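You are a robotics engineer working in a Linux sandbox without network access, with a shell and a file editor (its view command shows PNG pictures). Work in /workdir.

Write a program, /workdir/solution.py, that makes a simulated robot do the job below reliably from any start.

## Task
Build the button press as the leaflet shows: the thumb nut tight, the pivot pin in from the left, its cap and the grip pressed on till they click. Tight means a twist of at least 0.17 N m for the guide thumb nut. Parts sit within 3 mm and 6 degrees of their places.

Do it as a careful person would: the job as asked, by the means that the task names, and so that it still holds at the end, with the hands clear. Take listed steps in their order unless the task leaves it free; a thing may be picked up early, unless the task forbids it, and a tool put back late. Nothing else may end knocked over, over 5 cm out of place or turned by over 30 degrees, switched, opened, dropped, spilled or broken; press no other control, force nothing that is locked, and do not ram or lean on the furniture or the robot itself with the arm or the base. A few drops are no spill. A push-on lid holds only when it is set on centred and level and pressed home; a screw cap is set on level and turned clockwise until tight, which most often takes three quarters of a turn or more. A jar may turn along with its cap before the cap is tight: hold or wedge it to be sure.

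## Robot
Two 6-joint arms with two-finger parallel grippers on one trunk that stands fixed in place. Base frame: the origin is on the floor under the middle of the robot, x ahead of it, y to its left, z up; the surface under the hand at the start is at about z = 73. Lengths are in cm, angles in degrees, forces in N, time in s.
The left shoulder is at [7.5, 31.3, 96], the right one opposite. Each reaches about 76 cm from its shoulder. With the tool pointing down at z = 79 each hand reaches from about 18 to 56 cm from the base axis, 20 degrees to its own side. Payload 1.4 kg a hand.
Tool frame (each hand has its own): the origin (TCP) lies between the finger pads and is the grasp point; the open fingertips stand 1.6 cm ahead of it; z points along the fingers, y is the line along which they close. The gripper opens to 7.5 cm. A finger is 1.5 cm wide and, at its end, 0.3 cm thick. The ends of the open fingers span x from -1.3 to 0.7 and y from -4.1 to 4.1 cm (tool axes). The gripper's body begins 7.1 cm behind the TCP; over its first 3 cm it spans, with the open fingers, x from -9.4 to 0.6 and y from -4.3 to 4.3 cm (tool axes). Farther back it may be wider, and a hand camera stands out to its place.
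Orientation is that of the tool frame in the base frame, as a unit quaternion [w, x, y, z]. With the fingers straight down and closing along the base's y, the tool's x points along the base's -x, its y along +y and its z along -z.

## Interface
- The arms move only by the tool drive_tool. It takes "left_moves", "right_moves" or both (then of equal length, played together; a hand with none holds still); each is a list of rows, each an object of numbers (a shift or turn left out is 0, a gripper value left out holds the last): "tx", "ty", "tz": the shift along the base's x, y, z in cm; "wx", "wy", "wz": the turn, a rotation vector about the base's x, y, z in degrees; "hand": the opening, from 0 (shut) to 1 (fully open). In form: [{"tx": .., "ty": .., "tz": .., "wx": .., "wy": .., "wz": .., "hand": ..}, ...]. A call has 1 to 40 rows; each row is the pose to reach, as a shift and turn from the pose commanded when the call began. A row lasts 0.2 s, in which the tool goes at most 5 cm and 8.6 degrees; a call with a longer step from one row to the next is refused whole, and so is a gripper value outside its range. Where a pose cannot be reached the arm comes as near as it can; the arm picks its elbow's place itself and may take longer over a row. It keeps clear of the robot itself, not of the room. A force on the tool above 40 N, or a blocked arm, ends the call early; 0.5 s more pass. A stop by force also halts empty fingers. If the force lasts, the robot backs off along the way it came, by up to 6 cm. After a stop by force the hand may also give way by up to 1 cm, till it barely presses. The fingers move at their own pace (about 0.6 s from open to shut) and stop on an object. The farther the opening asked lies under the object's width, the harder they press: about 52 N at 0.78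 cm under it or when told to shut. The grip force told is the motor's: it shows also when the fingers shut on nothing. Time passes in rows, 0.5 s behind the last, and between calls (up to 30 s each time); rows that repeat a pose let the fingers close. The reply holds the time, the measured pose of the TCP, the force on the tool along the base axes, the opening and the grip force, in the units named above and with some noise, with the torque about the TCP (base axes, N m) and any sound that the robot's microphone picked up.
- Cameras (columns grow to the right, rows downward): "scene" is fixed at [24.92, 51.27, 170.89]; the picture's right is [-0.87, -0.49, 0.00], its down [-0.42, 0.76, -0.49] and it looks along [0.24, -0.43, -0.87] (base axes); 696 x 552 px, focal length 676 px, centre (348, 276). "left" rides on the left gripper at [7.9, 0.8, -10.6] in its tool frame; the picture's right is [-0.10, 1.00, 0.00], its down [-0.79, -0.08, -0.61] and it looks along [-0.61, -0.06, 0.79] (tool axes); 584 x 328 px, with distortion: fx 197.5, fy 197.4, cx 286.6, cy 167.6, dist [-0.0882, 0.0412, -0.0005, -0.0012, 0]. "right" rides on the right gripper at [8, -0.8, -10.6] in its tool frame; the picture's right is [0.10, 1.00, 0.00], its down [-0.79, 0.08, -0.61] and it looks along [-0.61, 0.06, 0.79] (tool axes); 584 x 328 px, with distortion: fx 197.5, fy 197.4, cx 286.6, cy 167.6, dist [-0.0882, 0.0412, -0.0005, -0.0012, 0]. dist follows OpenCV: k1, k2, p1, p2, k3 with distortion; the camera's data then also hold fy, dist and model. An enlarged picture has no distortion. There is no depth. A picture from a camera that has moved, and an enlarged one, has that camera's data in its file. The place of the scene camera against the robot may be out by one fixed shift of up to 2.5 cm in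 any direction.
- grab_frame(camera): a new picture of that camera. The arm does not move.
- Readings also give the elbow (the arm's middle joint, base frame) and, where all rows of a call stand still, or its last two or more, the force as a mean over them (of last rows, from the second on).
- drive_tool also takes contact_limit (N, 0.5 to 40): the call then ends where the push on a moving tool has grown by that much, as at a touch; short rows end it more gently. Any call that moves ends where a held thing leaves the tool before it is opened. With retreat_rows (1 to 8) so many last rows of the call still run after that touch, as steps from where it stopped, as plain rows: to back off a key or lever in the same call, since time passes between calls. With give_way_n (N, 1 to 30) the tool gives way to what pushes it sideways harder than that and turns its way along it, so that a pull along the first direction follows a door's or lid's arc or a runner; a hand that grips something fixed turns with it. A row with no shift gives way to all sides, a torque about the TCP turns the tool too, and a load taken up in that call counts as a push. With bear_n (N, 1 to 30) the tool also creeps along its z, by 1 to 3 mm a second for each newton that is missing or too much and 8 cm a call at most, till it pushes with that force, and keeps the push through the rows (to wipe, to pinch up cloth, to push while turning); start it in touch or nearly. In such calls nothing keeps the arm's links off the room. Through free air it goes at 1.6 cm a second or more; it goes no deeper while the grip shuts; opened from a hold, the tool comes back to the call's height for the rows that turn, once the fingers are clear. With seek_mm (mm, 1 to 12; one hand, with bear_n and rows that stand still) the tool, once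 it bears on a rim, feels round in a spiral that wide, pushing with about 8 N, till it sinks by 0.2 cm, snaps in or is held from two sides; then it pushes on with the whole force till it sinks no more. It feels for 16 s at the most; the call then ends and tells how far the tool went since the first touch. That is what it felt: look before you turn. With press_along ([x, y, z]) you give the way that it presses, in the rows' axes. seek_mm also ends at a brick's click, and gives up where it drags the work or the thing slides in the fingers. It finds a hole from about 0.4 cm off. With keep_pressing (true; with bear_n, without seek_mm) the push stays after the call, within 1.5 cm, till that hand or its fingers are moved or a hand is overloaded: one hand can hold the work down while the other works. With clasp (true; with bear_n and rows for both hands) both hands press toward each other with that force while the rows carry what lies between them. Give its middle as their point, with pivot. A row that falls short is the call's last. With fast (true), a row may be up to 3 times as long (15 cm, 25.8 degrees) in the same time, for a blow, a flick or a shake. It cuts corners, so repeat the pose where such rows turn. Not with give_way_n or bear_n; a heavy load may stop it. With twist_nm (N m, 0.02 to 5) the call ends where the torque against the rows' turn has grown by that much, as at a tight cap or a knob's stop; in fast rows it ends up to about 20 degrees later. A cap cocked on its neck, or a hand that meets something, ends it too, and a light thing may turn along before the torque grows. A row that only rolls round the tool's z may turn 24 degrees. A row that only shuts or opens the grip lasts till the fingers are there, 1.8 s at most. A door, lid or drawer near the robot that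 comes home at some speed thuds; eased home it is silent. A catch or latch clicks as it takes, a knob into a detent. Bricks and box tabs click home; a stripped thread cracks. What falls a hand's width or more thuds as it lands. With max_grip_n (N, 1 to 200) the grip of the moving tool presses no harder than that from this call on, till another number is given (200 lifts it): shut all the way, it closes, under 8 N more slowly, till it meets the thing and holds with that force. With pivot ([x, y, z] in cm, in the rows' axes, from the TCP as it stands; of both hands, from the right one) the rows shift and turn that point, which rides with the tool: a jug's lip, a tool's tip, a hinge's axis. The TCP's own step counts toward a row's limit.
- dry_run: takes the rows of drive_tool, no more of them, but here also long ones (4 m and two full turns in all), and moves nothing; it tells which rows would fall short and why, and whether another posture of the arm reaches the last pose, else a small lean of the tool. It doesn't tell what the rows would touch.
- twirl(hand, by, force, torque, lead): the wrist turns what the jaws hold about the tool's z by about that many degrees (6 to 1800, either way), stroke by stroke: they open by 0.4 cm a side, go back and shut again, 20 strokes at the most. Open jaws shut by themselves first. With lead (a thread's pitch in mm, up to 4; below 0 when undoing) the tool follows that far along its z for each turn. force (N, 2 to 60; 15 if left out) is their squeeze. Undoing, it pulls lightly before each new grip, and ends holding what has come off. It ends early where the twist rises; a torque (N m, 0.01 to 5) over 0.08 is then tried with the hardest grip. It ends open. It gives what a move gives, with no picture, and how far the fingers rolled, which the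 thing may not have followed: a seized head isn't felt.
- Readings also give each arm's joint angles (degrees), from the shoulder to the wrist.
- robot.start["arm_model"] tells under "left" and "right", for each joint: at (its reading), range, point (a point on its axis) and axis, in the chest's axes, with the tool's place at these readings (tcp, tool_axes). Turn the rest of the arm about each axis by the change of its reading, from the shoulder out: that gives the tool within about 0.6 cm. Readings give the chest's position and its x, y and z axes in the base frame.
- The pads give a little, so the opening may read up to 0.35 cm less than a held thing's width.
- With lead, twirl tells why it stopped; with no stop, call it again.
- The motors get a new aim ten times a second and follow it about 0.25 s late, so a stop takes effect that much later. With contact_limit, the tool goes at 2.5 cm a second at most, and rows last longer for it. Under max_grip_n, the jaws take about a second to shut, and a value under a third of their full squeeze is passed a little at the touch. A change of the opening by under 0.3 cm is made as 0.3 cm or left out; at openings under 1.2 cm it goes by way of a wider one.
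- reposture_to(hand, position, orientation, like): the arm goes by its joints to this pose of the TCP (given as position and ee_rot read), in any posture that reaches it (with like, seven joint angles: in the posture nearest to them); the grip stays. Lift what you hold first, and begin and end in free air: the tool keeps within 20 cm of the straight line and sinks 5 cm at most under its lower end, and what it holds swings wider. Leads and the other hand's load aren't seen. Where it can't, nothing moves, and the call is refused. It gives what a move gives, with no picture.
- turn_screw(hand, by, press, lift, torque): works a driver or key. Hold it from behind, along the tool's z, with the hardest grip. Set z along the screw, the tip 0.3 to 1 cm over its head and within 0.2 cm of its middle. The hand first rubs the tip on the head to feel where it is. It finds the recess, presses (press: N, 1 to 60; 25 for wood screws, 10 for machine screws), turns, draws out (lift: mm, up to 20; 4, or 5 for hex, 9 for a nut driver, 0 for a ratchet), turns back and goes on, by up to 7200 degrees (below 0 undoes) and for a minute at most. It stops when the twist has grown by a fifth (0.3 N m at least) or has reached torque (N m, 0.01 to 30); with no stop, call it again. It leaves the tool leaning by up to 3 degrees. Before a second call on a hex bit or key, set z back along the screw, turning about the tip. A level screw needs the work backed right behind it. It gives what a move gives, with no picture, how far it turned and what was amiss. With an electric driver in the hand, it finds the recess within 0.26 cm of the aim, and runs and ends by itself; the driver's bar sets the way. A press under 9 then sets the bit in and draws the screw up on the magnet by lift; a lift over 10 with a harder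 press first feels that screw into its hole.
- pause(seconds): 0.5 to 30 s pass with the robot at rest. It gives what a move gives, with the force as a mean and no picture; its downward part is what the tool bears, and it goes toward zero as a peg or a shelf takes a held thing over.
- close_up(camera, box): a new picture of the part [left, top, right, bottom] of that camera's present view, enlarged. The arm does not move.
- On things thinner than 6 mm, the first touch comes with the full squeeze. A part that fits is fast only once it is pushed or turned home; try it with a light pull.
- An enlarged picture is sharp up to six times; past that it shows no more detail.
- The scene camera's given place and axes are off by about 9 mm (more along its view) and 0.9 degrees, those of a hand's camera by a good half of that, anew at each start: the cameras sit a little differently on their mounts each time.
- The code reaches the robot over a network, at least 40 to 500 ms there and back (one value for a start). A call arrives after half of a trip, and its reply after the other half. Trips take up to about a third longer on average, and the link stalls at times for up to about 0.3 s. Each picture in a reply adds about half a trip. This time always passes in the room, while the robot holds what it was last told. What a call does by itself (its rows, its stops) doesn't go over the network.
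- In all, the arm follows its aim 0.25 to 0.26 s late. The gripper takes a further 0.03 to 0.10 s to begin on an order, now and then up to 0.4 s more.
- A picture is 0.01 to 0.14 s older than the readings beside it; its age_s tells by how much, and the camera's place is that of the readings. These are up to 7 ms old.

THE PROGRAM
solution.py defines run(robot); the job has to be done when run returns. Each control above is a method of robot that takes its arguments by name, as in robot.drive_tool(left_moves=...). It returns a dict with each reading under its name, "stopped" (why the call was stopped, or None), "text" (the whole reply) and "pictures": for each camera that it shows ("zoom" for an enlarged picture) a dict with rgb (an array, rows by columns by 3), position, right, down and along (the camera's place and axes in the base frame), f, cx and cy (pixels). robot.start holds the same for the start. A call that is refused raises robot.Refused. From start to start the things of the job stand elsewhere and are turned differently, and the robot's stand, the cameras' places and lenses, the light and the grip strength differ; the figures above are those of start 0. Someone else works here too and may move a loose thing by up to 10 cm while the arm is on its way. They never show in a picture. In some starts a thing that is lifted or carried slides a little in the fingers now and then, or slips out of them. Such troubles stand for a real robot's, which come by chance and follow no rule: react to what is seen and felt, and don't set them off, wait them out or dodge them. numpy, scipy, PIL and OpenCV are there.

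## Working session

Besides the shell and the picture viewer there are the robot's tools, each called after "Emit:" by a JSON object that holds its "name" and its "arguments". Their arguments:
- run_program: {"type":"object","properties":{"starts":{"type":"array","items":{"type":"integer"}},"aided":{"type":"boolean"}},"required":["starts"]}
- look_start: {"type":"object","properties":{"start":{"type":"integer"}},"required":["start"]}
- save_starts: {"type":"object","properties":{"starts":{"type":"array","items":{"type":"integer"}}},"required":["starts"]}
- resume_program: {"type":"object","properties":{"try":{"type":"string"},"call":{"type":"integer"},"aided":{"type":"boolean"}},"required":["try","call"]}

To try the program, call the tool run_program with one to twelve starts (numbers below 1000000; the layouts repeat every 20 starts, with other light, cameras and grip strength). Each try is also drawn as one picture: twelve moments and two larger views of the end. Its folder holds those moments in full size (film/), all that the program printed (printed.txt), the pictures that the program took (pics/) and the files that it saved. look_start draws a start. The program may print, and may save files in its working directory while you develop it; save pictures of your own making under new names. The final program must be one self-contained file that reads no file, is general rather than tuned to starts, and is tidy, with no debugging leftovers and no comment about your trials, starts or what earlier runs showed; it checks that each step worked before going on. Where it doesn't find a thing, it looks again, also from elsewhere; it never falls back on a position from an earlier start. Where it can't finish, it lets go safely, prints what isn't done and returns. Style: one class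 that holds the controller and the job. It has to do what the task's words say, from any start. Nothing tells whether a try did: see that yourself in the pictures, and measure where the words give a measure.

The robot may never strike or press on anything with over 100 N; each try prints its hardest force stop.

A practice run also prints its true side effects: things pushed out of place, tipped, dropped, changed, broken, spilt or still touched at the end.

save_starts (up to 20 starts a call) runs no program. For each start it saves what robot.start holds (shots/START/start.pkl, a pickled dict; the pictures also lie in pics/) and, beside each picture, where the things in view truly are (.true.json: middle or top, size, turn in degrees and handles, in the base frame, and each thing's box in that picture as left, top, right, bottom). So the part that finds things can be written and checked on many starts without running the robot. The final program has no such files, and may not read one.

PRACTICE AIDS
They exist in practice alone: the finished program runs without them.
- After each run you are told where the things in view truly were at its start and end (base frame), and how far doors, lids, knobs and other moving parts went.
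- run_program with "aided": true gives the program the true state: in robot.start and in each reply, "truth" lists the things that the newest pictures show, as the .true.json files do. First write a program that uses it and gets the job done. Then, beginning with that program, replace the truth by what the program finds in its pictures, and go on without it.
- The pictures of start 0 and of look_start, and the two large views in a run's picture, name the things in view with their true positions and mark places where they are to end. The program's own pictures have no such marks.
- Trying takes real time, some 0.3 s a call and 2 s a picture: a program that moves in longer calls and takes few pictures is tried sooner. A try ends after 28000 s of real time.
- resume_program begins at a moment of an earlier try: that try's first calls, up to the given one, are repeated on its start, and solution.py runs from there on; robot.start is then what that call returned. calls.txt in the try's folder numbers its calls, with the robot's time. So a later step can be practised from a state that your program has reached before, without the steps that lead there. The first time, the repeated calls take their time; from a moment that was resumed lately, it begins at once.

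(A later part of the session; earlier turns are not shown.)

```bash
cd /workdir; sed -n 1,230p src/f_parts.py
```

```text
    # ------------------------------------------------------------ planning grasps

    def costs(self, hand, name, T, grasps, seating, slack=0.):
        """For each grasp: the cost of taking the part at T or of leaving it there; infinite where it can't be done."""
        part = PARTS[name]
        if seating:
            rises = [T @ shift(0, 0, RELEASE.get(name, 0.)), T @ shift(0, 0, part.depth + .5)]
        else:
            rises = [T, shift(0, 0, LIFT.get(name, 1.5)) @ T]
        tools = np.array([rises[0] @ grasps, rises[1] @ grasps, rises[0] @ grasps @ shift(0, 0, -2 if seating else -4)])
        q, spare = self.reach(hand, tools)
        spare = spare.min(0) + 3 * slack
        cost = np.where(spare > (3 if seating else 5), 2 * np.clip(1 - spare / 16, 0, 1) ** 2 + np.abs(q[0, ..., 4]) / 300, np.inf)
        if not seating:
            cost[np.abs(tools[0, ..., 2, 1]) > .1 + slack] = np.inf
        boxes = self.obstacles(hand, [name, 'arm'])
        for stage, gap in enumerate(part.width + np.array([1, 0, 1] if seating else [2, 0, 2])):
            left = np.isfinite(cost)
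            if left.any():
                share = self.room(hand, q[stage][left], gap, boxes)[0]
                cost[left] += np.where(share > -slack, 1.5 * (1 - np.minimum(share, 1)) ** 2, np.inf)
        return cost

    def options(self, hand, name, T, seating=False, kinds=slice(None)):
        """The least cost of each kind of grasp at T, and the grasp that has it."""
        grasps = GRASPS[name][kinds]
        cost = self.costs(hand, name, T, grasps, seating)
        best = np.arange(len(grasps)), cost.argmin(1)
        return cost[best], grasps[best]

    @staticmethod
    def liking(name):
        """What each kind of grasp costs by itself; the grip must not hide the rod from the hand's own camera."""
        tilts = np.repeat(TILTS, len(GRASPS[name]) // len(TILTS))
        if name == 'grip':
            return np.clip((48 - np.abs(tilts - 37)) / 5, 0, 6)
        return np.abs(tilts - TILT.get(name, 25)) / 60

    def seating_costs(self, hand, name):
        return self.options(hand, name, self.frame() @ PARTS[name].seat, True)[0] + self.liking(name)

    def spots(self, name, keep_off=(), any_way=False):
        """Free places on the table where a part may be set down, each as the part's pose, and the room around them."""
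        grid = np.array([(x, y, self.level()) for x in range(33, 62, 3) for y in range(-58, 41, 3)], float)
        boxes = self.obstacles('left', [name, 'arm'])[1:] + list(keep_off)
        rests = [pose(turn(2, heading(self.frame()[:3, 0]) + a)) @ rest for rest in RESTS[name][:None if any_way else 1]
                 for a in ([0] if is_round(name, rest) else REST_TURNS.get(name, range(0, 360, 45)))]
        places = np.array([shift(grid) @ rest for rest in rests]).reshape(-1, 4, 4)
        points = apply(places, corners_of(PARTS[name].boxes))
        free = np.minimum(distance(points, boxes).min(1), 1 + points[..., 0].min(1) - TABLE_FRONT)
        return places[free > 3.5], free[free > 3.5]

    def plan(self, name, hands=SIDE, detour=DETOUR, keep_off=None):
        """The first leg of the best way to a part's seat: hand, grasp, and a place to set it down on the way or None.

        With keep_off, the part is only to be moved to a handy place outside those boxes."""
        takes = {hand: self.options(hand, name, self.loose[name]) for hand in SIDE}
        seats = {hand: self.seating_costs(hand, name) if keep_off is None else self.liking(name) for hand in hands}
        plans = [((takes[hand][0] + seat).min(), hand, takes[hand][1][(takes[hand][0] + seat).argmin()], None)
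                 for hand, seat in seats.items() if keep_off is None] + [(np.inf,)]
        least = detour + min(cost.min() for cost, _ in takes.values()) + min(seat.min() for seat in seats.values())
        for any_way in (False, True):
            places, free = self.spots(name, keep_off or (), any_way)
            ranks = self.reach_hints(name, places, takes, seats) - free / 9 + self.random.random(len(free))
            for tried, place in enumerate(places[np.argsort(ranks)][:40]):
                if min(plan[0] for plan in plans) < least + .7 + .1 * tried:
                    break
                onward = min(self.leg(hand, name, place, seat)[0] for hand, seat in seats.items())
                for hand, (take, grasps) in takes.items() if np.isfinite(onward) else ():
                    cost, kind, grasp = self.leg(hand, name, place, take)
                    plans.append((detour + cost + onward, hand, grasps[kind], place @ grasp @ inverse(grasps[kind])))
            best = min(plans, key=lambda plan: plan[0])
            if np.isfinite(best[0]):
                return best[1:]
        if keep_off is None:
            return self.plan(name, SIDE, 0, ())
        raise Trouble(f'there is no way to take the {name}')

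    def leg(self, hand, name, place, other_end):
        """The best grasp at a place on the table, given what each kind of grasp costs at the leg's other end."""
        kinds = np.argsort(other_end)[:10]
        kinds = kinds[np.isfinite(other_end[kinds])]
        if not len(kinds):
            return np.inf, 0, np.eye(4)
        cost, grasps = self.options(hand, name, place, False, kinds)
        best = (cost + other_end[kinds]).argmin()
        return cost[best] + other_end[kinds[best]], kinds[best], grasps[best]

    def reach_hints(self, name, places, takes, seats):
        """A quick guess, by reach alone, of what a detour by each place costs."""
        total = 0
        for ends in ({hand: take[0] for hand, take in takes.items()}, seats):
            hints = []
            for hand, cost in ends.items():
                kinds = np.argsort(cost)[:6]
                tools = places[:, None, None] @ GRASPS[name][kinds, ::2]
                spare = np.where(np.abs(tools[..., 2, 1]) < .2, self.reach(hand, tools)[1], -99).max(2)
                hints.append((np.minimum(cost[kinds], 50) + np.clip(2 - spare / 10, 0, 9) ** 2).min(1))
            total = total + np.min(hints, 0)
        return total

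    # ------------------------------------------------------------ taking a part

    def see_loose(self, name, T, view, reach, rises=(0,)):
        """A loose part's pose as a view shows it within reach of T, or None."""
        middle, upright, view = middle_of(name), is_round(name, T), self.covered(view, name)
        guesses = [shift(0, 0, rise) @ swung(T, middle, a) for a in ((0,) if upright or reach < 1 else (0, -8, 8)) for rise in rises]
        match = search(PARTS[name].shape, guesses, view, reach, level_trust(T, 1, .01 if upright else 8), middle, True, tries=3 + len(guesses))
        return match.pose if self.worth(name, match, view) > .33 else None

    def see_held(self, hand, camera=None):
        """Corrects the estimates from a view of the held part; tells whether it is seen, or None if it is out of sight."""
        name, camera = self.held[hand][0], camera or hand
        part, T = PARTS[name], self.load(hand)
        ends = apply(T, [(0, 0, 0), np.array(part.hold) + Z])
        view = self.covered(self.look(camera, ends.mean(0), 1.8 + np.linalg.norm(ends[1] - ends[0]) / 2), name)
        shown = len(outline(part.shape, T, view))
        if shown < 35:
            return None
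        pinch, closing, best = apply(T, np.array(part.hold) + .7 * Z), self.tool(hand)[:3, 1], None
        for turns, cm, degrees, enough in (([0], .2, 2.5, .3), ([0, -7, 7, -15, 15, -25, 25], .5, 4, .4)):
            trust = np.linalg.inv(self.slip(hand, cm, degrees) + np.diag([.1, .1, .1, .3, .3, .3]) ** 2)
            guesses = pose(rotation(np.outer(turns, closing)), pinch) @ shift(-pinch) @ T
            match = search(part.shape, guesses, view, 2.5 * cm, trust, part.hold, tries=3 + len(turns))
            if match.count > .6 * shown and match.score > max(enough, best.score + .08 if best else 0):
                best = match
            if match.score > .42:
                break
        for _ in range(2 if best else 0):
            if self.learn_part(view, best, lambda state: self.load(hand, state)):
                return True
            if best.score < .42:
                break
            self.unsettle_load(hand, .5, 10)
        return False

    def clear_of(self, hand, q):
        """Parks the other arm if it is near that posture of this one."""
        if self.room(hand, q, FULL_GAP, self.arm_boxes(OTHER[hand]))[1] < 3.5:
            self.park(OTHER[hand])

    def take(self, hand, name, grasp):
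        """Takes a loose part; returns False if it is not where it was thought to be."""
        part, place = PARTS[name], self.loose[name]
        gap = part.width + 2
        q = self.reach(hand, place @ grasp @ shift(0, 0, -4))[0]
        self.clear_of(hand, q)
        self.travel(hand, q, gap)
        for back, reach, rises in ((1.8, 2., (0, -.5, .5)), (0, .6, (0,))):
            view = self.look(hand, apply(place, middle_of(name)), 1.5 + back / 2 + size_of(name) / 2)
            seen = self.see_loose(name, place, view, reach, rises)
            if seen is None and back:
                self.forget(name)
                return False
            place = place if seen is None else seen
            self.loose[name] = levelled(self.loose[name], place)
            T = place @ grasp
            if self.reach(hand, T)[1] < 0:
                return False
            self.slide(hand, T @ shift(0, 0, -back), 1.)
            self.settle(hand, T @ shift(0, 0, -back), (0, 0, 1), within=.25 if back else .12, tries=3)
        self.set_gap(hand, 0, max_grip_n=SQUEEZE.get(name, 200))
        if not -.45 < self.gap[hand] - part.width < .25:
            self.set_gap(hand, gap)
            return False
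        del self.loose[name]
        self.note_load(hand, name, place)
        self.slide(hand, shift(0, 0, LIFT.get(name, 1.5) + .5) @ self.tool(hand), .6, free=False)
        self.check_load(hand)
        self.see_held(hand)
        return True

    def fitting(self, hand, T, seating):
        """The pose T, turned about the part's axis so that it suits the present grasp; None if no turn does."""
        name = self.held[hand][0]
        spins = pose(turn(2, np.arange(-180, 180, 5.) if PARTS[name].spins is None else [0]))
        cost = self.costs(hand, name, T, spins @ inverse(self.in_hand(hand)), seating, .7)
        return T @ spins[cost.argmin()] if np.isfinite(cost.min()) else None

    def carry(self, hand, T):
        """Takes the held part to a pose in free air."""
        q = self.reach(hand, T @ inverse(self.in_hand(hand)))[0]
        self.clear_of(hand, q)
        self.travel(hand, q)
        self.check_load(hand)
        self.unsettle_load(hand, .06, .7)

    def let_go(self, hand):
        """Takes the load off the arm and opens the fingers; returns where the part is left."""
        name = self.held[hand][0]
        T = self.load(hand)
        self.follow(hand, self.joints(hand)[None], free=False)
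        self.set_gap(hand, PARTS[name].width + 1.2)
        del self.held[hand]
        return T

    def set_down(self, hand, place=None, keep_off=()):
        """Sets the held part down at a place on the table, or else at the nearest free one."""
        name = self.held[hand][0]
        places = self.spots(name, keep_off, True)[0]
        near = self.place_of(name) if place is None else place
        laid_out = np.abs(places[:, 2, 2] - RESTS[name][0][2, 2]) < .1
        places = places[np.argsort(np.linalg.norm(places[:, :3, 3] - near[:3, 3], axis=1) - 25 * laid_out)][:300]
        fits = (self.fitting(hand, T, False) for T in ([] if place is None else [place]) + list(places))
        place = next((T for T in fits if T is not None), None)
        if place is None:
            raise Trouble(f'no place to set the {name} down')
        self.carry(hand, shift(0, 0, 1.5) @ place)
        self.see_held(hand)
        tools = shift(np.outer([1.1, .7, .4, .1, -.1, -.3, -.3, -.3], Z)) @ place @ inverse(self.in_hand(hand))
        self.push(hand, tools, (0, 0, 0), np.outer([0, 0, 0, .5, 1, 1.5, 2, 2], -Z))
        self.loose[name] = levelled(place, self.let_go(hand))
        self.faint.discard(name)
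        self.slide(hand, self.tool(hand) @ shift(0, 0, -3), .8)

    def fetch(self, name, hands=SIDE):
        """Gets a part into a hand that can seat it; returns the hand and the seat, turned to suit the grasp."""
        if name in self.seated:
            return self.retake(name, hands)
        detour = DETOUR
        for _ in range(7):
            hand, grasp, place = self.plan(name, hands, detour)
            if not self.take(hand, name, grasp):
                self.survey()
                continue
            seat = self.fitting(hand, self.frame() @ PARTS[name].seat, True) if place is None else None
            if seat is not None:
                return hand, inverse(self.frame()) @ seat
            self.set_down(hand, place)
            detour *= 2
```

```bash
cd /workdir; sed -n 230,440p src/f_parts.py
```

```text
            detour *= 2
        raise Trouble(f'the {name} could not be taken')

    def retake(self, name, hands):
        """Draws a part that is amiss at its seat out again; returns the hand and the seat."""
        part, plans = PARTS[name], []
        for hand in hands:
            cost, grasps = self.options(hand, name, self.place_of(name), True)
            cost += self.liking(name)
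            plans.append((cost.min(), hand, self.seated[name] @ grasps[cost.argmin()]))
        cost, hand, grasp = min(plans, key=lambda plan: plan[0])
        if not np.isfinite(cost):
            raise Trouble(f'there is no way to take the {name} again')
        self.go_over(hand, grasp, part.width + 1.4, 2.5)
        self.close_on(hand, grasp, part.width, SQUEEZE.get(name, 200))
        self.note_load(hand, name, self.frame() @ self.seated.pop(name))
        self.withdraw(hand)
        return hand, part.seat

    # ------------------------------------------------------------ bringing a part to its seat

    def over_seat(self, hand, seat, height):
        """The tool pose that has the held part that high over a seat (given in the frame's axes)."""
        return self.work() @ seat @ shift(0, 0, height) @ inverse(self.in_hand(hand))

    def off_seat(self, hand, seat):
        """The held part's shift and turn from a seat, in the seat's axes."""
        return between(self.work() @ seat, self.load(hand))

    def sight(self, hand, seat, height):
        """Looks at the frame, the held part and the part in focus with each hand's camera that has them in view.

        Tells whether all that should be seen was seen."""
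        self.check_load(hand)
        point = apply(self.work() @ seat, (0, 0, height))
        radius = 7 + 5 * (self.held[hand][0] == 'lever') + max(distance(point, boxes_at(self.frame(), FRAME_BOXES)) - 2, 0)
        frames, parts, bases = [], [], []
        for camera in (hand, OTHER[hand]):
            ray = apply(inverse(self.camera(camera)), point)
            if camera == hand or np.abs(ray[:2]).max() < .8 * ray[2] < 30:
                frames.append(self.look_at_frame(camera, point, radius))
                if frames[-1] or camera == hand:
                    parts.append(self.see_held(hand, camera))
                if frames[-1] and self.focus:
                    bases.append(self.see_focus(camera, point, 4.5))
        if not any(frames):
            raise Lost('the frame is not where it was')
        return all(any(seen) or False not in seen for seen in (parts, bases))

    def approach(self, hand, seat, height):
        """Carries the held part over its seat and has the other hand watch."""
        self.carry(hand, self.work() @ seat @ shift(0, 0, height + 1))
        self.watch_seat(hand, seat, height)

    def watch_seat(self, hand, seat, height, anew=False):
        rises = [.2, .6, 1.1, .8 + PARTS[self.held[hand][0]].hold[2] / 2] + [-1] * bool(self.focus)
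        marks = apply(self.work() @ seat, np.outer(np.add(height, rises), Z))
        self.watch(hand, marks[1], marks, anew)

    def align(self, hand, seat, height, within):
        """Brings the held part over a seat by sight."""
        name, misses = self.held[hand][0], 0
        for look in range(5):
            before = self.off_seat(hand, seat)
            if not self.sight(hand, seat, height):
                misses += 1
                if misses > 2 or self.gripping(OTHER[hand]):
                    raise Trouble(f'the {name} or its place is not seen')
                self.watch_seat(hand, seat, height, True)
                continue
            off, T = self.off_seat(hand, seat), self.over_seat(hand, seat, height)
            if self.reach(hand, T)[1] < -1:
                raise Trouble(f'the {hand} hand cannot reach the place of the {name}')
            far = np.linalg.norm(off[:3] - height * Z) > .5 or np.linalg.norm(off[3:]) > 3
            if far:
                self.slide(hand, T, .5)
            self.settle(hand, T, self.in_hand(hand)[:3, 3], (self.work() @ seat)[:3, 2], within)
            if np.linalg.norm(off[:3] - before[:3]) < .25 and (look or not far):
                return

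    def stroke(self, hand, seat, keys):
        """Traces keys from a seat with the held part, which may touch something; returns how far off the seat it ends."""
        self.trace(hand, self.work() @ seat, self.in_hand(hand), keys)
        self.check_load(hand)
        self.unsettle_load(hand, .04, .7)
        self.unsettle_focus(.5)
        return self.off_seat(hand, seat)

    def leanings(self, hand, seat, height):
        """Directions across the seat in which there is room to lean the held part, the surest first."""
        name = self.held[hand][0]
        ahead = heading(inverse(self.in_hand(hand))[:3, 2])
        ways = turn(2, ahead + np.array([90, -90, 180, 135, -135, 0]))[..., 0]
        leans = np.c_[0 * ways + height * Z, np.cross(Z, ways) * ENTRY[name][1]]
        q, spare = self.reach(hand, nudge(self.work() @ seat, leans) @ inverse(self.in_hand(hand)))
        share = np.minimum(self.room(hand, q, self.gap[hand], self.obstacles(hand))[0], spare / 4)
        return ways[np.argsort(-np.minimum(share, .3), kind='stable')[:max(2, (share > 0).sum())]]

    def lean_in(self, hand, seat, mouth, way):
        """Leaning, the held part dips into its seat's mouth, is pushed against the wall and comes upright."""
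        back, lean = ENTRY[self.held[hand][0]]
        self.stroke(hand, seat, [np.r_[rows, (mouth + height) * Z - way * back * behind, np.cross(Z, way) * lean * share, way * push - press * Z]
                                 for rows, behind, height, share, push, press in [
                                     (3, 1, .5, 1, 0, 0), (4, 1, 0, 1, 0, 3), (1, 1, 0, 1, 0, 4), (4, 0, -.1, 1, 1.8, 4),
                                     (1, 0, -.1, 1, 1.8, 4), (6, 0, -.1, -.2, 1, 4), (2, 0, -.2, 0, 0, 3)]])

    def rock(self, hand, seat, newtons=4., twist=0.):
        """Wobbles the held part about its leading end while it is pushed along its seat's axis."""
        height = self.off_seat(hand, seat)[2] - .1
        keys = [np.r_[1, 0, 0, height, 2.5 * np.cos(a), 2.5 * np.sin(a), twist * np.sin(a / 2), 0, 0, -newtons]
                for a in np.arange(12) * np.pi / 3]
        return self.stroke(hand, seat, keys + [np.r_[2, 0, 0, height, 0, 0, 0, 0, 0, -newtons]])

    def enter(self, hand, seat, mouth, tries=9):
        """Feels the held part into its seat's mouth: straight at first, and leaning if that fails."""
        name = self.held[hand][0]
        deep = mouth - ENTERED.get(name, .4)
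        for attempt in range(tries):
            self.align(hand, seat, mouth + .3, .06)
            if attempt and attempt % 2 == 0:
                ways = self.leanings(hand, seat, mouth)
                self.lean_in(hand, seat, mouth, ways[(attempt // 2 - 1) % len(ways)])
            else:
                aim, axis = seat @ shift(self.random.normal(size=3) * [.1, .1, 0] * (attempt > 1)), (self.work() @ seat)[:3, 2]
                self.correct(hand, self.over_seat(hand, aim, mouth - .15), self.in_hand(hand)[:3, 3], axis, force=-axis)
            off = self.off_seat(hand, seat)
            for least in (-.2, .1, .2):
                if deep < off[2] < mouth - least and np.hypot(*off[:2]) < .6:
                    off = self.rock(hand, seat, twist=3 * (name == 'guide'))
            if off[2] <= deep and np.hypot(*off[:2]) < .45:
                return
            self.slide(hand, self.over_seat(hand, seat @ shift(off[:3] * [1, 1, 0]), mouth + .7), .4, free=False)
            if attempt % 3 == 2 and not self.gripping(OTHER[hand]):
                self.watch_seat(hand, seat, mouth, True)
        raise Trouble(f'the {name} does not go in')

    def lower(self, hand, seat, height, tries=3, newtons=3., twist=0.):
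        """Pushes the held part along its seat's axis, rocking it where it sticks; tells whether it got to the height."""
        for attempt in range(tries):
            off = self.rock(hand, seat, newtons + attempt, twist) if attempt else self.off_seat(hand, seat)
            key = np.r_[off[:2] * .5, height, 0, 0, 0, 0, 0, -newtons]
            if off[2] > height + .12:
                off = self.stroke(hand, seat, [np.r_[3 + int(1.5 * (off[2] - height)), key], np.r_[2, key]])
            if off[2] < height + .15:
                break
        return off[2] < height + .3

    # ------------------------------------------------------------ pressing a part home with both hands

    def strength(self, hand, q, way):
        """The force with which a hand can push that way before its aim leads it too far."""
        lead = give(hand, q, PINCH, 30 * way)
        return 30 * MOST_LEAD / np.abs(lead).max() if self.spare_angle(hand, q + lead) > -1 else 0.

    def grasp_worth(self, hand, grasps, gap, without, way=None, enough=20):
        """For tool poses in the frame's axes: how well the hand gets there and pushes that way; 0 where it can't."""
        q, spare = self.reach(hand, np.array([self.frame() @ grasps @ shift(0, 0, -back) for back in (0, 2.5)]))
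        able, worth = np.flatnonzero((spare.min(0) > 3) & (np.abs(q[0, :, 4]) < 72)), np.zeros(len(grasps))
        for i, room in zip(able, self.room(hand, q[:, able], gap, self.obstacles(hand, without))[0].min(0) if len(able) else ()):
            if room > -.1:
                force = enough if way is None else min(self.strength(hand, q[0, i], way), enough)
                worth[i] = force + 6 * min(room, 1) + min(spare[:, i].min(), 12) / 4 + self.random.random()
        return worth

    @staticmethod
    def best_of(worths, grasps):
        hand = max(worths, key=lambda hand: worths[hand].max())
        if worths[hand].max() < 15:
            raise Trouble('no hand can take hold of the press')
        return hand, grasps[worths[hand].argmax()]

    def go_over(self, hand, grasp, gap, back, alone=True):
        """Brings a hand to back cm short of a tool pose in the frame's axes, and looks at the frame from there."""
        q = self.reach(hand, self.frame() @ grasp @ shift(0, 0, -back))[0]
        if alone:
            self.clear_of(hand, q)
        self.travel(hand, q, gap)
        if not self.look_at_frame(hand, apply(self.frame() @ grasp, PINCH), 10, .5):
            self.check_frame()

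    def close_on(self, hand, grasp, width, squeeze=200):
        self.slide(hand, self.frame() @ grasp, .7)
        self.settle(hand, self.frame() @ grasp, PINCH, within=.1)
        self.set_gap(hand, 0, max_grip_n=squeeze)
        if abs(self.gap[hand] - width) > .5:
            raise Trouble(f'the {hand} hand did not get hold')

    def brace(self, hand, name, way, enough):
        """Closes a hand on a seated part, in a posture from which it can push that way."""
        part = PARTS[name]
        grasps = part.seat @ GRASPS[name].reshape(-1, 4, 4)
        grasp = self.best_of({hand: self.grasp_worth(hand, grasps, part.width + 1.2, [name], way, enough)}, grasps)[1]
        self.go_over(hand, grasp, part.width + 1.4, 2.5, False)
        self.close_on(hand, grasp, part.width)

    def press(self, hand, way, helper, counter, share, levels):
        """One hand pushes ever harder, and the other with a share of that the counter way, till it snaps."""
        starts = {arm: self.tool(arm) for arm in SIDE}
        most = self.strength(helper, self.joints(helper), counter)
        for level in levels:
            forces = level * np.array([.2, .45, .7, .9, 1, 1, 1, .75, .5, .25, 0, 0])
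            holds = np.clip(share(np.maximum(forces, np.roll(forces, -1) * (forces > 0))), 0, most)
            self.drive({hand: self.pushing(hand, starts[hand], PINCH, np.outer(forces, way)),
                        helper: self.pushing(helper, starts[helper], PINCH, np.outer(holds, counter))})
            if self.snapped() or max(np.linalg.norm((self.tool(arm) - starts[arm])[:3, 3]) for arm in SIDE) > 2.5:
                break

    def snapped(self):
        return 'snap' in self.heard or 'click' in self.heard
```

```bash
cd /workdir; cat src/h_job.py; cat dev/spy.py
```

```text
    # ------------------------------------------------------------ the steps of the leaflet

    def leave(self, hand, seat):
        """Makes sure that the held part is at its seat, leaves it there and draws the hand back."""
        name = self.held[hand][0]
        self.sight(hand, seat, self.off_seat(hand, seat)[2])
        if np.hypot(*self.off_seat(hand, seat)[:2]) > .5:
            raise Trouble(f'the {name} is beside its place')
        self.let_go(hand)
        self.seated[name] = inverse(self.frame()) @ self.work() @ PARTS[name].seat
        self.slide(hand, self.tool(hand) @ shift(0, 0, -2.5), .6)

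    def insert(self, name):
        """Puts a part into its hole or over its stud."""
        hand, seat = self.fetch(name, ['left'] if name == 'pin' else SIDE)
        self.approach(hand, seat, PARTS[name].depth)
        self.enter(hand, seat, PARTS[name].depth)
        if not self.lower(hand, seat, RELEASE.get(name, 0.), 4, twist=4 * (name == 'guide')):
            raise Trouble(f'the {name} sticks')
        self.leave(hand, seat)

    def put_spring(self, name):
        hand, seat = self.fetch(name)
        self.approach(hand, seat, 0)
        for _ in range(4):
            self.align(hand, seat, .35, .07)
            self.stroke(hand, seat, [(rows, 0, 0, -.1, 0, 0, 0, 0, 0, -.7) for rows in (3, 2)])
            if np.hypot(*self.off_seat(hand, seat)[:2]) < .2:
                break
            self.slide(hand, self.over_seat(hand, seat, .5), .4, free=False)
        self.lower(hand, seat, 0, 1, 1.5)
        self.leave(hand, seat)

    def put_ram(self, name):
        """The ram passes through the spring, wherever that stands, and takes it along to the bush's bore."""
        hand, seat = self.fetch(name)
        self.focus_on('spring')
        self.approach(hand, seat, PARTS[name].depth)
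        self.align(hand, seat, 9.5, .07)
        self.stroke(hand, seat, [(4, 0, 0, 7.8, 0, 0, 0, 0, 0, 0)])
        if not self.sight(hand, seat, 7.8) or np.hypot(*self.off_seat(hand, seat)[:2]) > .45:
            raise Trouble('the ram is not in the spring')
        self.focus_on(None)
        self.align(hand, seat, 7.2, .07)
        self.stroke(hand, seat, [(5, 0, 0, 5.5, 0, 0, 0, 0, 0, -1.5)])
        if not self.lower(hand, seat, .3, 4, 2):
            raise Trouble('the ram sticks')
        self.seated['spring'] = PARTS['spring'].seat
        self.leave(hand, seat)

    def put_lever(self, name):
        """The lever dips into the fork with one edge first, and is laid down with its hole in line with the fork's."""
        hand, seat = self.fetch(name)
        self.approach(hand, seat, PARTS[name].depth)
        for side in (1, -1, 1, -1):
            self.align(hand, seat, 2.9, .1)
            keys = [(3, -.2, 2.8, 8, 0, 0), (4, -.2, 2.2, 8, 0, 1), (4, 0, 2, 8, 1.5, 1), (5, 0, 1.6, 0, .7, 1), (4, 0, .6, 0, 0, .5)]
            if self.stroke(hand, seat, [(rows, side * x, 0, z, 0, side * lean, 0, side * push, 0, -press)
                                        for rows, x, z, lean, push, press in keys])[2] < 1.6:
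                self.align(hand, seat, .25, .06)
                self.stroke(hand, seat, [(rows, 0, 0, -.1, 0, 0, 0, 0, 0, 0) for rows in (3, 2)])
                return self.leave(hand, seat)
            self.slide(hand, self.over_seat(hand, seat, 3.2), .4, free=False)
        raise Trouble('the lever does not go into the fork')

    def put_cap(self, name):
        """The left hand backs the pin while the right one puts the cap on its end."""
        hand, seat = self.fetch(name, ['right'])
        self.approach(hand, seat, PARTS[name].depth)
        self.align(hand, seat, 1.6, .1)
        across = self.frame()[:3, 0]
        self.brace('left', 'pin', across, 32)
        self.enter(hand, seat, PARTS[name].depth)
        self.lower(hand, seat, .1)
        self.press(hand, -across, 'left', across, lambda force: force - 2, (12, 20, 27))
        self.leave(hand, seat)
        self.unhand('left')

    def put_grip(self, name):
        """The rod gives way to the lightest touch, so the grip can't feel its way: it is aimed anew till it slides on."""
        hand, seat = self.fetch(name)
        mouth = PARTS[name].depth
        self.focus_on('lever')
        self.approach(hand, seat, mouth)
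        for attempt in range(12):
            self.align(hand, seat, mouth + .35, .05)
            aim = self.random.normal(size=2) * .07 * (attempt > 1)
            height = self.stroke(hand, seat, [(rows, *aim, mouth - 1, 0, 0, 0, 0, 0, 0) for rows in (6, 2)])[2]
            if height < mouth - .45 and self.sight(hand, seat, height) and np.hypot(*self.off_seat(hand, seat)[:2]) < .5:
                self.lower(hand, seat, 0)
                return self.leave(hand, seat)
            self.slide(hand, shift(self.work()[:3, :3] @ seat[:3, 2] * (mouth + .6 - height)) @ self.tool(hand), .4, free=False)
            if attempt % 3 == 2:
                self.watch_seat(hand, seat, mouth, True)
        raise Trouble('the grip does not go on the rod')

    def unhand(self, hand):
        self.follow(hand, self.joints(hand)[None], free=False)
        self.set_gap(hand, self.gap[hand] + 1.4)
        self.slide(hand, self.tool(hand) @ shift(0, 0, -2.5), .6)

    def snap_cap(self):
        """Squeezes the pin's head and the cap in one hand. They barely fit, so one finger first leans on the head."""
        grasps = pose(tool_axes(*np.meshgrid([90, -90], np.arange(-60, 76, 5.))), PIVOT + .2 * X).reshape(-1, 4, 4) @ shift(-PINCH)
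        hand, grasp = self.best_of({hand: self.grasp_worth(hand, grasps, FULL_GAP, ['pin', 'cap', 'arm']) for hand in SIDE}, grasps)
        side = -np.sign(grasp[0, 1])
        finger = shift(0, side * FULL_GAP / 2, FINGERTIP[2])
        start = grasp @ nudge(finger, np.array([0, .3 * side, -2.4, 10 * side, 0, 0])) @ inverse(finger)
        self.go_over(hand, start, FULL_GAP, 1.5)
        self.slide(hand, self.frame() @ start, .5)
        self.see_frame(self.look(hand, apply(self.frame(), PIVOT), 7))
        self.settle(hand, self.frame() @ start, finger[:3, 3], within=.12)
        keys = [(4, .3, 1, 10, 0, 0), (3, -.2, 1, 10, 3, 0), (2, -.2, 1, 10, 3, 0), (5, -.2, .8, 0, 2.5, 0), (4, -.15, 0, 0, 1, 1.5)]
        self.trace(hand, self.frame() @ grasp @ finger, finger, [(rows, 0, side * out, -back, side * lean, 0, 0, 0, -side * push, ahead)
                                                                 for rows, out, back, lean, push, ahead in keys])
        if between(self.frame() @ grasp, self.tool(hand))[2] > -.8:
            self.follow(hand, self.joints(hand)[None], free=False)
            self.set_gap(hand, 0, max_grip_n=200)
            self.note(self.robot.pause(seconds=.5))
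            self.set_gap(hand, FULL_GAP)
        self.slide(hand, self.tool(hand) @ shift(0, 0, -3), .5, free=False)
        return self.snapped()

    def snap_grip(self):
        """One hand pushes the grip along the rod while the other holds the base down, lest the frame tip."""
        back = -self.place_of('grip')[:3, 2]
        knob = self.seated['grip'] @ grasp_table(KNOB).reshape(-1, 4, 4)
        ends = []
        for hand in SIDE:
            pushes = self.grasp_worth(hand, knob, KNOB.width + 1.2, ['grip', 'arm'], back, 48)
            holds = self.grasp_worth(OTHER[hand], BASE_HOLDS @ shift(0, 0, -.5), 0, ['arm'], -Z, 42)
            for i in np.argsort(-pushes)[:12]:
                boxes = self.arm_boxes(hand, self.reach(hand, self.frame() @ knob[i])[0])
                apart = self.room(OTHER[hand], self.reach(OTHER[hand], self.frame() @ BASE_HOLDS)[0], 0, boxes)[1] > 1.5
                ends.append((pushes[i] + (holds * apart).max(), hand, knob[i], BASE_HOLDS[(holds * apart).argmax()]))
        _, hand, grasp, hold = max(ends, key=lambda end: end[0])
        helper = OTHER[hand]
        self.park(hand)
        self.go_over(helper, hold, 0, 2)
        self.slide(helper, self.frame() @ hold @ shift(0, 0, -.2), .5)
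        self.push(helper, self.frame() @ hold, FINGERTIP, np.outer([1, 3, 3], -Z))
        self.go_over(hand, grasp, KNOB.width + 1.4, 2.5, False)
        self.close_on(hand, grasp, KNOB.width)
        self.press(hand, back, helper, -Z, lambda force: 1.3 * force - 7, (22, 27, 31, 35, 39, 43))
        self.unhand(hand)
        self.slide(helper, shift(0, 0, 2.5) @ self.tool(helper), .6)
        return self.snapped()

    def nut_strokes(self):
        """The hand, and its grasps on the nut from the start of a stroke to its end."""
        T, plans = self.frame() @ PARTS['nut'].seat @ shift(0, 0, .25), []
        for hand in SIDE:
            cost = self.costs(hand, 'nut', T, GRASPS['nut'], True)
            for count in range(4, 12):
                worst = np.max([np.roll(cost, -k, 1) for k in range(count + 1)], 0) + np.abs(TILTS)[:, None] / 90 - count / 6
                tilt, spin = np.unravel_index(worst.argmin(), worst.shape)
                plans.append((worst.min(), hand, TILTS[tilt], spin * 10 - 180 + np.arange(2 * count, -1, -1) * 5.))
        cost, hand, tilt, spins = min(plans, key=lambda plan: plan[0])
        if not np.isfinite(cost):
            raise Trouble('there is no room to turn the nut')
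        return hand, inverse(self.frame()) @ T @ grasp_poses(PARTS['nut'], np.full(len(spins), tilt), spins)

    def tighten_nut(self):
        """Turns the nut down stroke by stroke till it twice stands a twist well over the one asked for."""
        hand, grasps = self.nut_strokes()
        wide = PARTS['nut'].width + .8
        self.go_over(hand, grasps[-1], wide + .4, 2.5)
        self.slide(hand, self.frame() @ grasps[-1], .6)
        stops = 0
        for stroke in range(int(3600 / (5 * len(grasps)))):
            qs = self.reach(hand, self.frame() @ grasps)[0]
            back = forward(hand, self.aims_for(hand, np.r_[self.joints(hand)[None], qs[::-2], qs[:1]])[0])
            self.drive({hand: back}, {hand: np.r_[[wide] * (len(back) - 1), 0]}, max_grip_n=50 if stops else 25)
            if abs(self.gap[hand] - PARTS['nut'].width) > .45:
                break
            done = self.follow(hand, qs[1:], free=False, twist_nm=FIRM_TWIST if stops else .15)
            early = np.linalg.norm(between(self.frame() @ grasps[-1], self.tool(hand))[3:]) > 2.5 * len(grasps) - 5
            stops = 0 if done else stops + (early or not stops)
            if stops > 2:
                break
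            if stroke % 8 == 7:
                self.see_frame(self.look(hand, apply(self.frame(), STUD), 9))
        self.unhand(hand)
        return stops > 2

    def see_seated(self, name):
        """Looks at a part that was left at its seat and tells whether it sits well; one that is gone is forgotten."""
        part, marks = PARTS[name], apply(self.place_of(name), core_of(name))
        point = apply(self.place_of(name), np.array(part.hold) * [0, 0, 1])
        marks = marks[distance(marks, boxes_at(self.frame(), FRAME_BOXES)) > .1]
        self.focus_on(name)
        sightings = 0
        for _ in range(4):
            hand = self.view_from_near(point, marks, [*self.seated])
            if self.see_frame(self.look(hand, point, 15 if name == 'grip' else 9), 1.) and self.see_focus(hand, point, 3.5 + .2 * size_of(name), 1.2):
                sightings += 1
                off = between(part.seat, self.seated[name])
                well = off[2] < SEATED_BELOW.get(name, .3) and np.hypot(*off[:2]) < SEATED_WITHIN.get(name, .25)
                if well or sightings > 1:
                    break
        self.focus_on(None)
        if not sightings:
            self.forget(name)
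            raise Lost(f'the {name} is not at its place')
        return well

    def to_do(self):
        return [name for name in STEPS if name not in self.fast]

    def do_step(self):
        """Puts the next part on, checks it and makes it fast."""
        name = self.to_do()[0]
        if name == 'ram' and name not in self.seated and name in self.tried and not self.see_seated('spring'):
            self.fast.discard('spring')
            return
        self.tried.add(name)
        if name not in self.seated or not self.see_seated(name):
            self.heard = ''
            dict(spring=self.put_spring, ram=self.put_ram, lever=self.put_lever, cap=self.put_cap,
                 grip=self.put_grip).get(name, self.insert)(name)
            if not self.see_seated(name):
                raise Trouble(f'the {name} does not sit well')
        fasten = dict(nut=self.tighten_nut, cap=self.snap_cap, grip=self.snap_grip).get(name)
        if fasten and not (name != 'nut' and self.snapped()) and not fasten():
            raise Trouble(f'the {name} is not fast')
        self.fast.add(name)

    def recover(self, trouble):
        """Frees the hands after a step that did not work."""
        print('trying again, as', trouble)
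        self.focus_on(None)
        for hand in SIDE:
            if hand in self.held:
                self.withdraw(hand)
                self.set_down(hand)
            elif self.gripping(hand):
                self.unhand(hand)

    def withdraw(self, hand):
        """Draws the held part out of its seat, if it is in it."""
        part = PARTS[self.held[hand][0]]
        seat = self.frame() @ part.seat
        off = apply(inverse(seat), self.load(hand)[:3, 3])
        if np.hypot(*off[:2]) < 2.8 and -1 < off[2] < part.depth + .7:
            self.slide(hand, shift(seat[:3, 2] * (part.depth + 1 - off[2])) @ self.tool(hand), .4, free=False)
            self.check_load(hand)

    def get_ready(self):
        """Finds the frame and what stands around, learns the arms' errors and finds the parts."""
        self.fixtures = [box_of((TABLE_FRONT, 120), (-40, 25), (TABLE, TABLE + 24))]
        for hand in SIDE:
            self.park(hand)
        self.find_frame()
        self.see_surroundings()
        for hand in SIDE:
            self.persist(self.calibrate, hand, remedy=self.check_frame)
            self.park(hand)
        self.see_surroundings()
        self.persist(self.survey)
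        self.see_surroundings()

    def persist(self, task, *arguments, remedy=None):
        """Does a task, and after trouble frees the hands, looks around and tries again."""
        trouble = None
        for _ in range(6):
            try:
                if trouble:
                    self.recover(trouble)
                    (remedy or self.survey)()
                return task(*arguments)
            except Trouble as new:
                trouble = new
        raise trouble

    def build(self):
        try:
            if not self.loose:
                self.get_ready()
            if not self.seated:
                self.persist(self.bring_home)
            for _ in range(2 * len(STEPS)):
                if self.to_do():
                    self.persist(self.survey)
                    self.persist(self.do_step)
        except (Trouble, self.robot.Refused) as trouble:
            print('Stopped, as', trouble)
        print('Not done: ' + ', '.join(self.to_do()) if self.to_do() else 'The press is built.')
        for hand in SIDE:
            self.park(hand)


def run(robot):
    PressBuilder(robot).build()
import pickle,time,os,sys
np.set_printoptions(precision=2,suppress=True,linewidth=170)
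GY=180
NAMES={'die':'lower die','guide':'edge guide','nut':'guide thumb nut','bush':'guide bush','spring':'return spring','ram':'press ram','lever':'press lever','pin':'pivot pin','cap':'pivot cap','grip':'lever grip','block':'die block'}
LOG=open('log.txt','a',buffering=1) if __name__!='offline' else sys.stdout
def log(*a): print(*a,file=LOG)
class Tap:
    def __init__(s,r): s.r=r;s.start=r.start;s.Refused=r.Refused;s.n=0;s.truth={};s.t=0;s.pics=0;s.real=0;s.eat(r.start)
    def eat(s,r):
        for t in r.get('truth',[]) or []: s.truth[t['name']]=t
        s.t=r.get('t',s.t)
    def __getattr__(s,k):
        if k.startswith('__'): raise AttributeError(k)
        def f(**a):
            s.n+=1;t0=time.time();r=getattr(s.r,k)(**a);s.real+=time.time()-t0;s.eat(r);s.pics+=k in('close_up','grab_frame')
            e=[l[:260] for l in r['text'].split('\n') if l.strip() and not l.startswith(('left_','right_','chest','t:')) and 'joints allow' not in l and 'stops so far' not in l] if k not in('close_up','grab_frame') else []
            if e or r.get('stopped'): log(f'   ! #{s.n} {k}',r.get('stopped'),e)
            return r
        return f
_fit=fit;LAST={}
def fit(shape,T,v,trust,widths=(4,2,1)):
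    m=_fit(shape,T,v,trust,widths)
    if 'id' in v:
        d=v['id']['fits'];k=len(shape['edges'])
        if k not in d or m.score>d[k][0]:
            e=outline(shape,m.pose,v);d[k]=(m.score,np.float32(project(v,apply(m.pose,e[:,:3]))),inverse(v['camera'])@m.pose)
    return m
class Spy(PressBuilder):
    def __init__(s,robot):
        s.shots=[];s.t0=time.time();super().__init__(Tap(robot))
    def say(s,*a): log(f'[#{s.robot.n} t={s.robot.t:.0f} real={time.time()-s.t0:.0f} cpu={time.process_time():.0f}]',*a)
    def look(s,name,point=None,radius=0.):
        v=super().look(name,point,radius);n=len(s.shots);os.makedirs('v',exist_ok=True)
        cv2.imwrite(f'v/{n:03d}.png',v['rgb'][...,::-1])
        v['id']=dict(n=n,call=s.robot.n,name=name,f=v['f'],centre=v['centre'],camera=v['camera'],fits={},by=sys._getframe(1).f_code.co_name,gap=dict(s.gap),read=dict(s.read),mounts=s.mounts,frame=None if s.frame_anchor is None else s.frame(),truth=dict(s.robot.truth),held={h:(n,inverse(s.camera(h))@s.load(h)) for h,(n,_) in s.held.items()},seated=dict(s.seated))
        s.shots.append(v['id']);return v
    def see_frame(s,view,reach=0.):
        a=inverse(view['camera'])@s.frame();ok=super().see_frame(view,reach);d=between(a@shift(0,2,15),inverse(view['camera'])@s.frame()@shift(0,2,15))
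        log(f"   v{view['id']['n']} {view['name']} frame {'ok' if ok else 'FAILED'} {max([f[0] for f in view['id']['fits'].values()],default=0):.2f}",d);return ok
    def dump(s): pickle.dump(s.shots,open('shots.pkl','wb'))
    def checkpoint(s,tag):
        d={k:v for k,v in s.__dict__.items() if k not in('robot','shots','t0')};d['_truth']=s.robot.truth;d['_n']=s.robot.n
        os.makedirs('cp',exist_ok=True);pickle.dump({k:(v if k!='fixtures' else [tuple(b) for b in v]) for k,v in d.items()},open(f'cp/{tag}.pkl','wb'));s.say('CHECKPOINT',tag,'call',s.robot.n)
    def restore(s,path):
        d=pickle.load(open(path,'rb'));s.robot.truth=d.pop('_truth');s.robot.n=d.pop('_n');s.__dict__.update(d);s.last_seen=s.last_seen if isinstance(s.last_seen,dict) else {};s.fixtures=[Box(*b) for b in s.fixtures];s.troubles=0
        n=6*len(BLOCKS)-len(s.state);s.state=np.pad(s.state,(0,n));s.spread=np.pad(s.spread,(0,n))
    def true_frame(s):
        t=s.robot.truth['press frame'];return pose(turn(2,t['yaw']),[*t['centre'][:2],73])@shift(-FRAME_MIDDLE)
    def true_parts(s):
        for k,n in NAMES.items():
            t=s.robot.truth.get(n)
            if not t or k in s.seated or k in [n for n,_ in s.held.values()]: continue
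            c=np.array(t['centre']);R=turn(2,t['yaw'])
            if k=='block': s.loose[k]=pose(turn(2,t['yaw']+(90 if t['size'][0]<t['size'][1] else 0)),[c[0],c[1],73])
            elif k=='guide': s.loose[k]=pose(R,[c[0],c[1],73])@shift(.35,0,0)
            elif k=='lever': s.loose[k]=pose(turn(2,t['yaw']),[c[0],c[1],73])@shift(0,7.6,0)
            elif k=='grip': s.loose[k]=shift(c[0],c[1],73)@pose(turn(2,t['yaw']+GY))@RESTS['grip'][0]
            else: s.loose[k]=shift(c-[0,0,PARTS[k].height/2])
def resumed(robot,path):
    st=robot.start;d=pickle.load(open(path,'rb'));st['pictures']=d['lens'];s=Spy(robot);s.restore(path);return s
def best(view): return max([f[0] for f in view['id']['fits'].values()],default=0)
def _wrap(name,fn):
    base=getattr(PressBuilder,name,None)
    if base: setattr(Spy,name,lambda s,*a,**k: fn(s,lambda:base(s,*a,**k),*a,**k))
def _loose(s,f,name,a,view,*r):
    T=f();log(f"   v{view['id']['n']} {name} loose {best(view):.2f}",None if T is None else T[:3,3]-a[:3,3]);return T
def _dumping(tag):
    def g(s,f,*a,**k):
        try: return f()
        except Trouble as e:
            if __name__!='offline': s.args=[[tuple(b) for b in x] if isinstance(x,list) and x and isinstance(x[0],Box) else x for x in a];s.checkpoint(f'fail_{tag}_{s.robot.n}')
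            raise
    return g
_wrap('travel',_dumping('travel'))
def _held(s,f,hand,camera=None):
    a=s.load(hand);ok=f();b=s.load(hand);v=s.shots[-1];R=s.frame()[:3,:3].T
    log(f"   v{v['n']} {v['name']} held {ok} {best(dict(id=v)):.2f}",R@(b[:3,3]-a[:3,3]),R@rotvec(b[:3,:3]@a[:3,:3].T));return ok
def _focus(s,f,camera,*a):
    ok=f();v=s.shots[-1];log(f"   v{v['n']} {camera} focus {s.focus} {ok} {best(dict(id=v)):.2f}",s.state[BLOCKS['focus']]);return ok
_wrap('see_focus',_focus)
def _settle(s,f,hand,T,*a,**k):
    n=s.robot.n;e=f();(s.robot.n-n>2) and log(f'   settle in {s.robot.n-n}');return e
def _stroke(s,f,hand,seat,keys):
    b=s.off_seat(hand,seat);e=f();log(f'   #{s.robot.n} {sys._getframe(2).f_code.co_name}',b[:3],'->',e,'lag',*s.lag[hand][:,:4].round(1));return e
def _plan(s,f,name,*a):
    h,g,p=_dumping('plan')(s,f,name,*a);s.say('plan',name,h,round(angle(g[:3,2],-Z)),None if p is None else p[:2,3]);return h,g,p
def _take(s,f,hand,name,grasp):
    ok=f();s.say('take',hand,name,ok,'gap',s.gap[hand],s.joints(hand).round());return ok
for n,fn in dict(see_loose=_loose,see_held=_held,settle=_settle,stroke=_stroke,plan=_plan,take=_take).items(): _wrap(n,fn)
def rel(s,name):
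    t=s.robot.truth[NAMES[name]];return apply(inverse(s.true_frame()),t['centre']),t.get('tilt'),t['yaw']
def tf(s):
    t=s.robot.truth.get('press frame');return t and (t['centre'][:2],t['yaw'],t.get('tilt'))
def _step(s,f):
    name=s.to_do()[0];s.say('STEP',name)
    try: f()
    except Trouble as e: s.say('TROUBLE',name,e);raise
    s.say('DONE',name,s.robot.truth and rel(s,name));s.checkpoint(name)
def _haul(s,f,way):
    s.say('haul from',stance_of(s.frame()),tf(s),'to',way[-1],len(way));f();s.say('hauled',stance_of(s.frame()),tf(s))
def _hg(s,f,way):
    h,g,c=f();s.say('  grasp',h,g[:3,3],'tilt',angle(g[:3,2],-Z).round(),'spin',heading(g[:3,1]).round(),c,'to',way[c-1],'effort',s.haul_loads(h,frame_at(way[:c],73.),g)[1].max().round(2));return h,g,c
def _survey(s,f):
    n=len(s.shots);m=s.missing();f();e={}
    if s.robot.truth:
        L=s.loose;s.loose={};s.true_parts();T,s.loose=s.loose,L
        e={k:round(float(d),1) for k in L if k in T and (d:=np.linalg.norm(apply(L[k],middle_of(k))-apply(T[k],middle_of(k))))>1.5}
    s.say('survey',len(s.shots)-n,'pics; sought',m,'errors',e,'frame',stance_of(s.frame()),tf(s))
def _mark(tag):
    def g(s,f,*a,**k): r=f();s.checkpoint(tag);return r
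    return g
def _tell(tag):
    def g(s,f,*a,**k):
        try: r=f()
        except Trouble as e: s.say(tag,'TROUBLE',e);raise
        s.say(tag,[x for x in a if isinstance(x,(str,Exception))],r if not isinstance(r,tuple) else r[0]);return r
    return g
for n,fn in dict(do_step=_step,haul=_haul,haul_grasp=_hg,survey=_survey,get_ready=_mark('ready'),bring_home=_mark('home'),
  **{k:_tell(k) for k in 'see_seated tighten_nut snap_cap snap_grip press recover forget find_frame inspect_loose set_down enter lower retake leave'.split()}).items(): _wrap(n,fn)
_push=PressBuilder.push
def push(s,hand,T,*a,**k):
    ok=_push(s,hand,T,*a,**k)
    if sys._getframe(1).f_code.co_name=='drag': log('   drag',ok,'off',between(T if T.ndim==2 else T[-1],s.tool(hand)).round(1),'lead',s.lead(hand).round(1),'F',a[1][-1].round(),a[2][-1].round(1),'gap',s.gap[hand])
    return ok
Spy.push=push
_drive=PressBuilder.drive
def drive(s,aims,gaps=None,**o):
    ok=_drive(s,aims,gaps,**o);by=sys._getframe(1).f_code.co_name
    if by=='press': log('   press',ok,*[f"{k[0]} at {apply(inverse(s.frame()),s.tool(k)[:3,3])} q {s.joints(k).round()} maxlead {np.abs(joints_for(k,aims[k])[0]-s.read[k]).max(0).round(1)}" for k in SIDE])
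    return ok
Spy.drive=drive
def guarded(s,f):
    import traceback
    try: f()
    except Exception: log(traceback.format_exc());print('CRASH',traceback.format_exc()[-300:])
    finally: s.say('END');s.dump()
PATIENCE=7
_recover=Spy.recover
def recover(s,t):
    s.troubles=getattr(s,'troubles',0)+1
    if s.troubles>PATIENCE: raise RuntimeError('too many troubles')
    return _recover(s,t)
Spy.recover=recover
```

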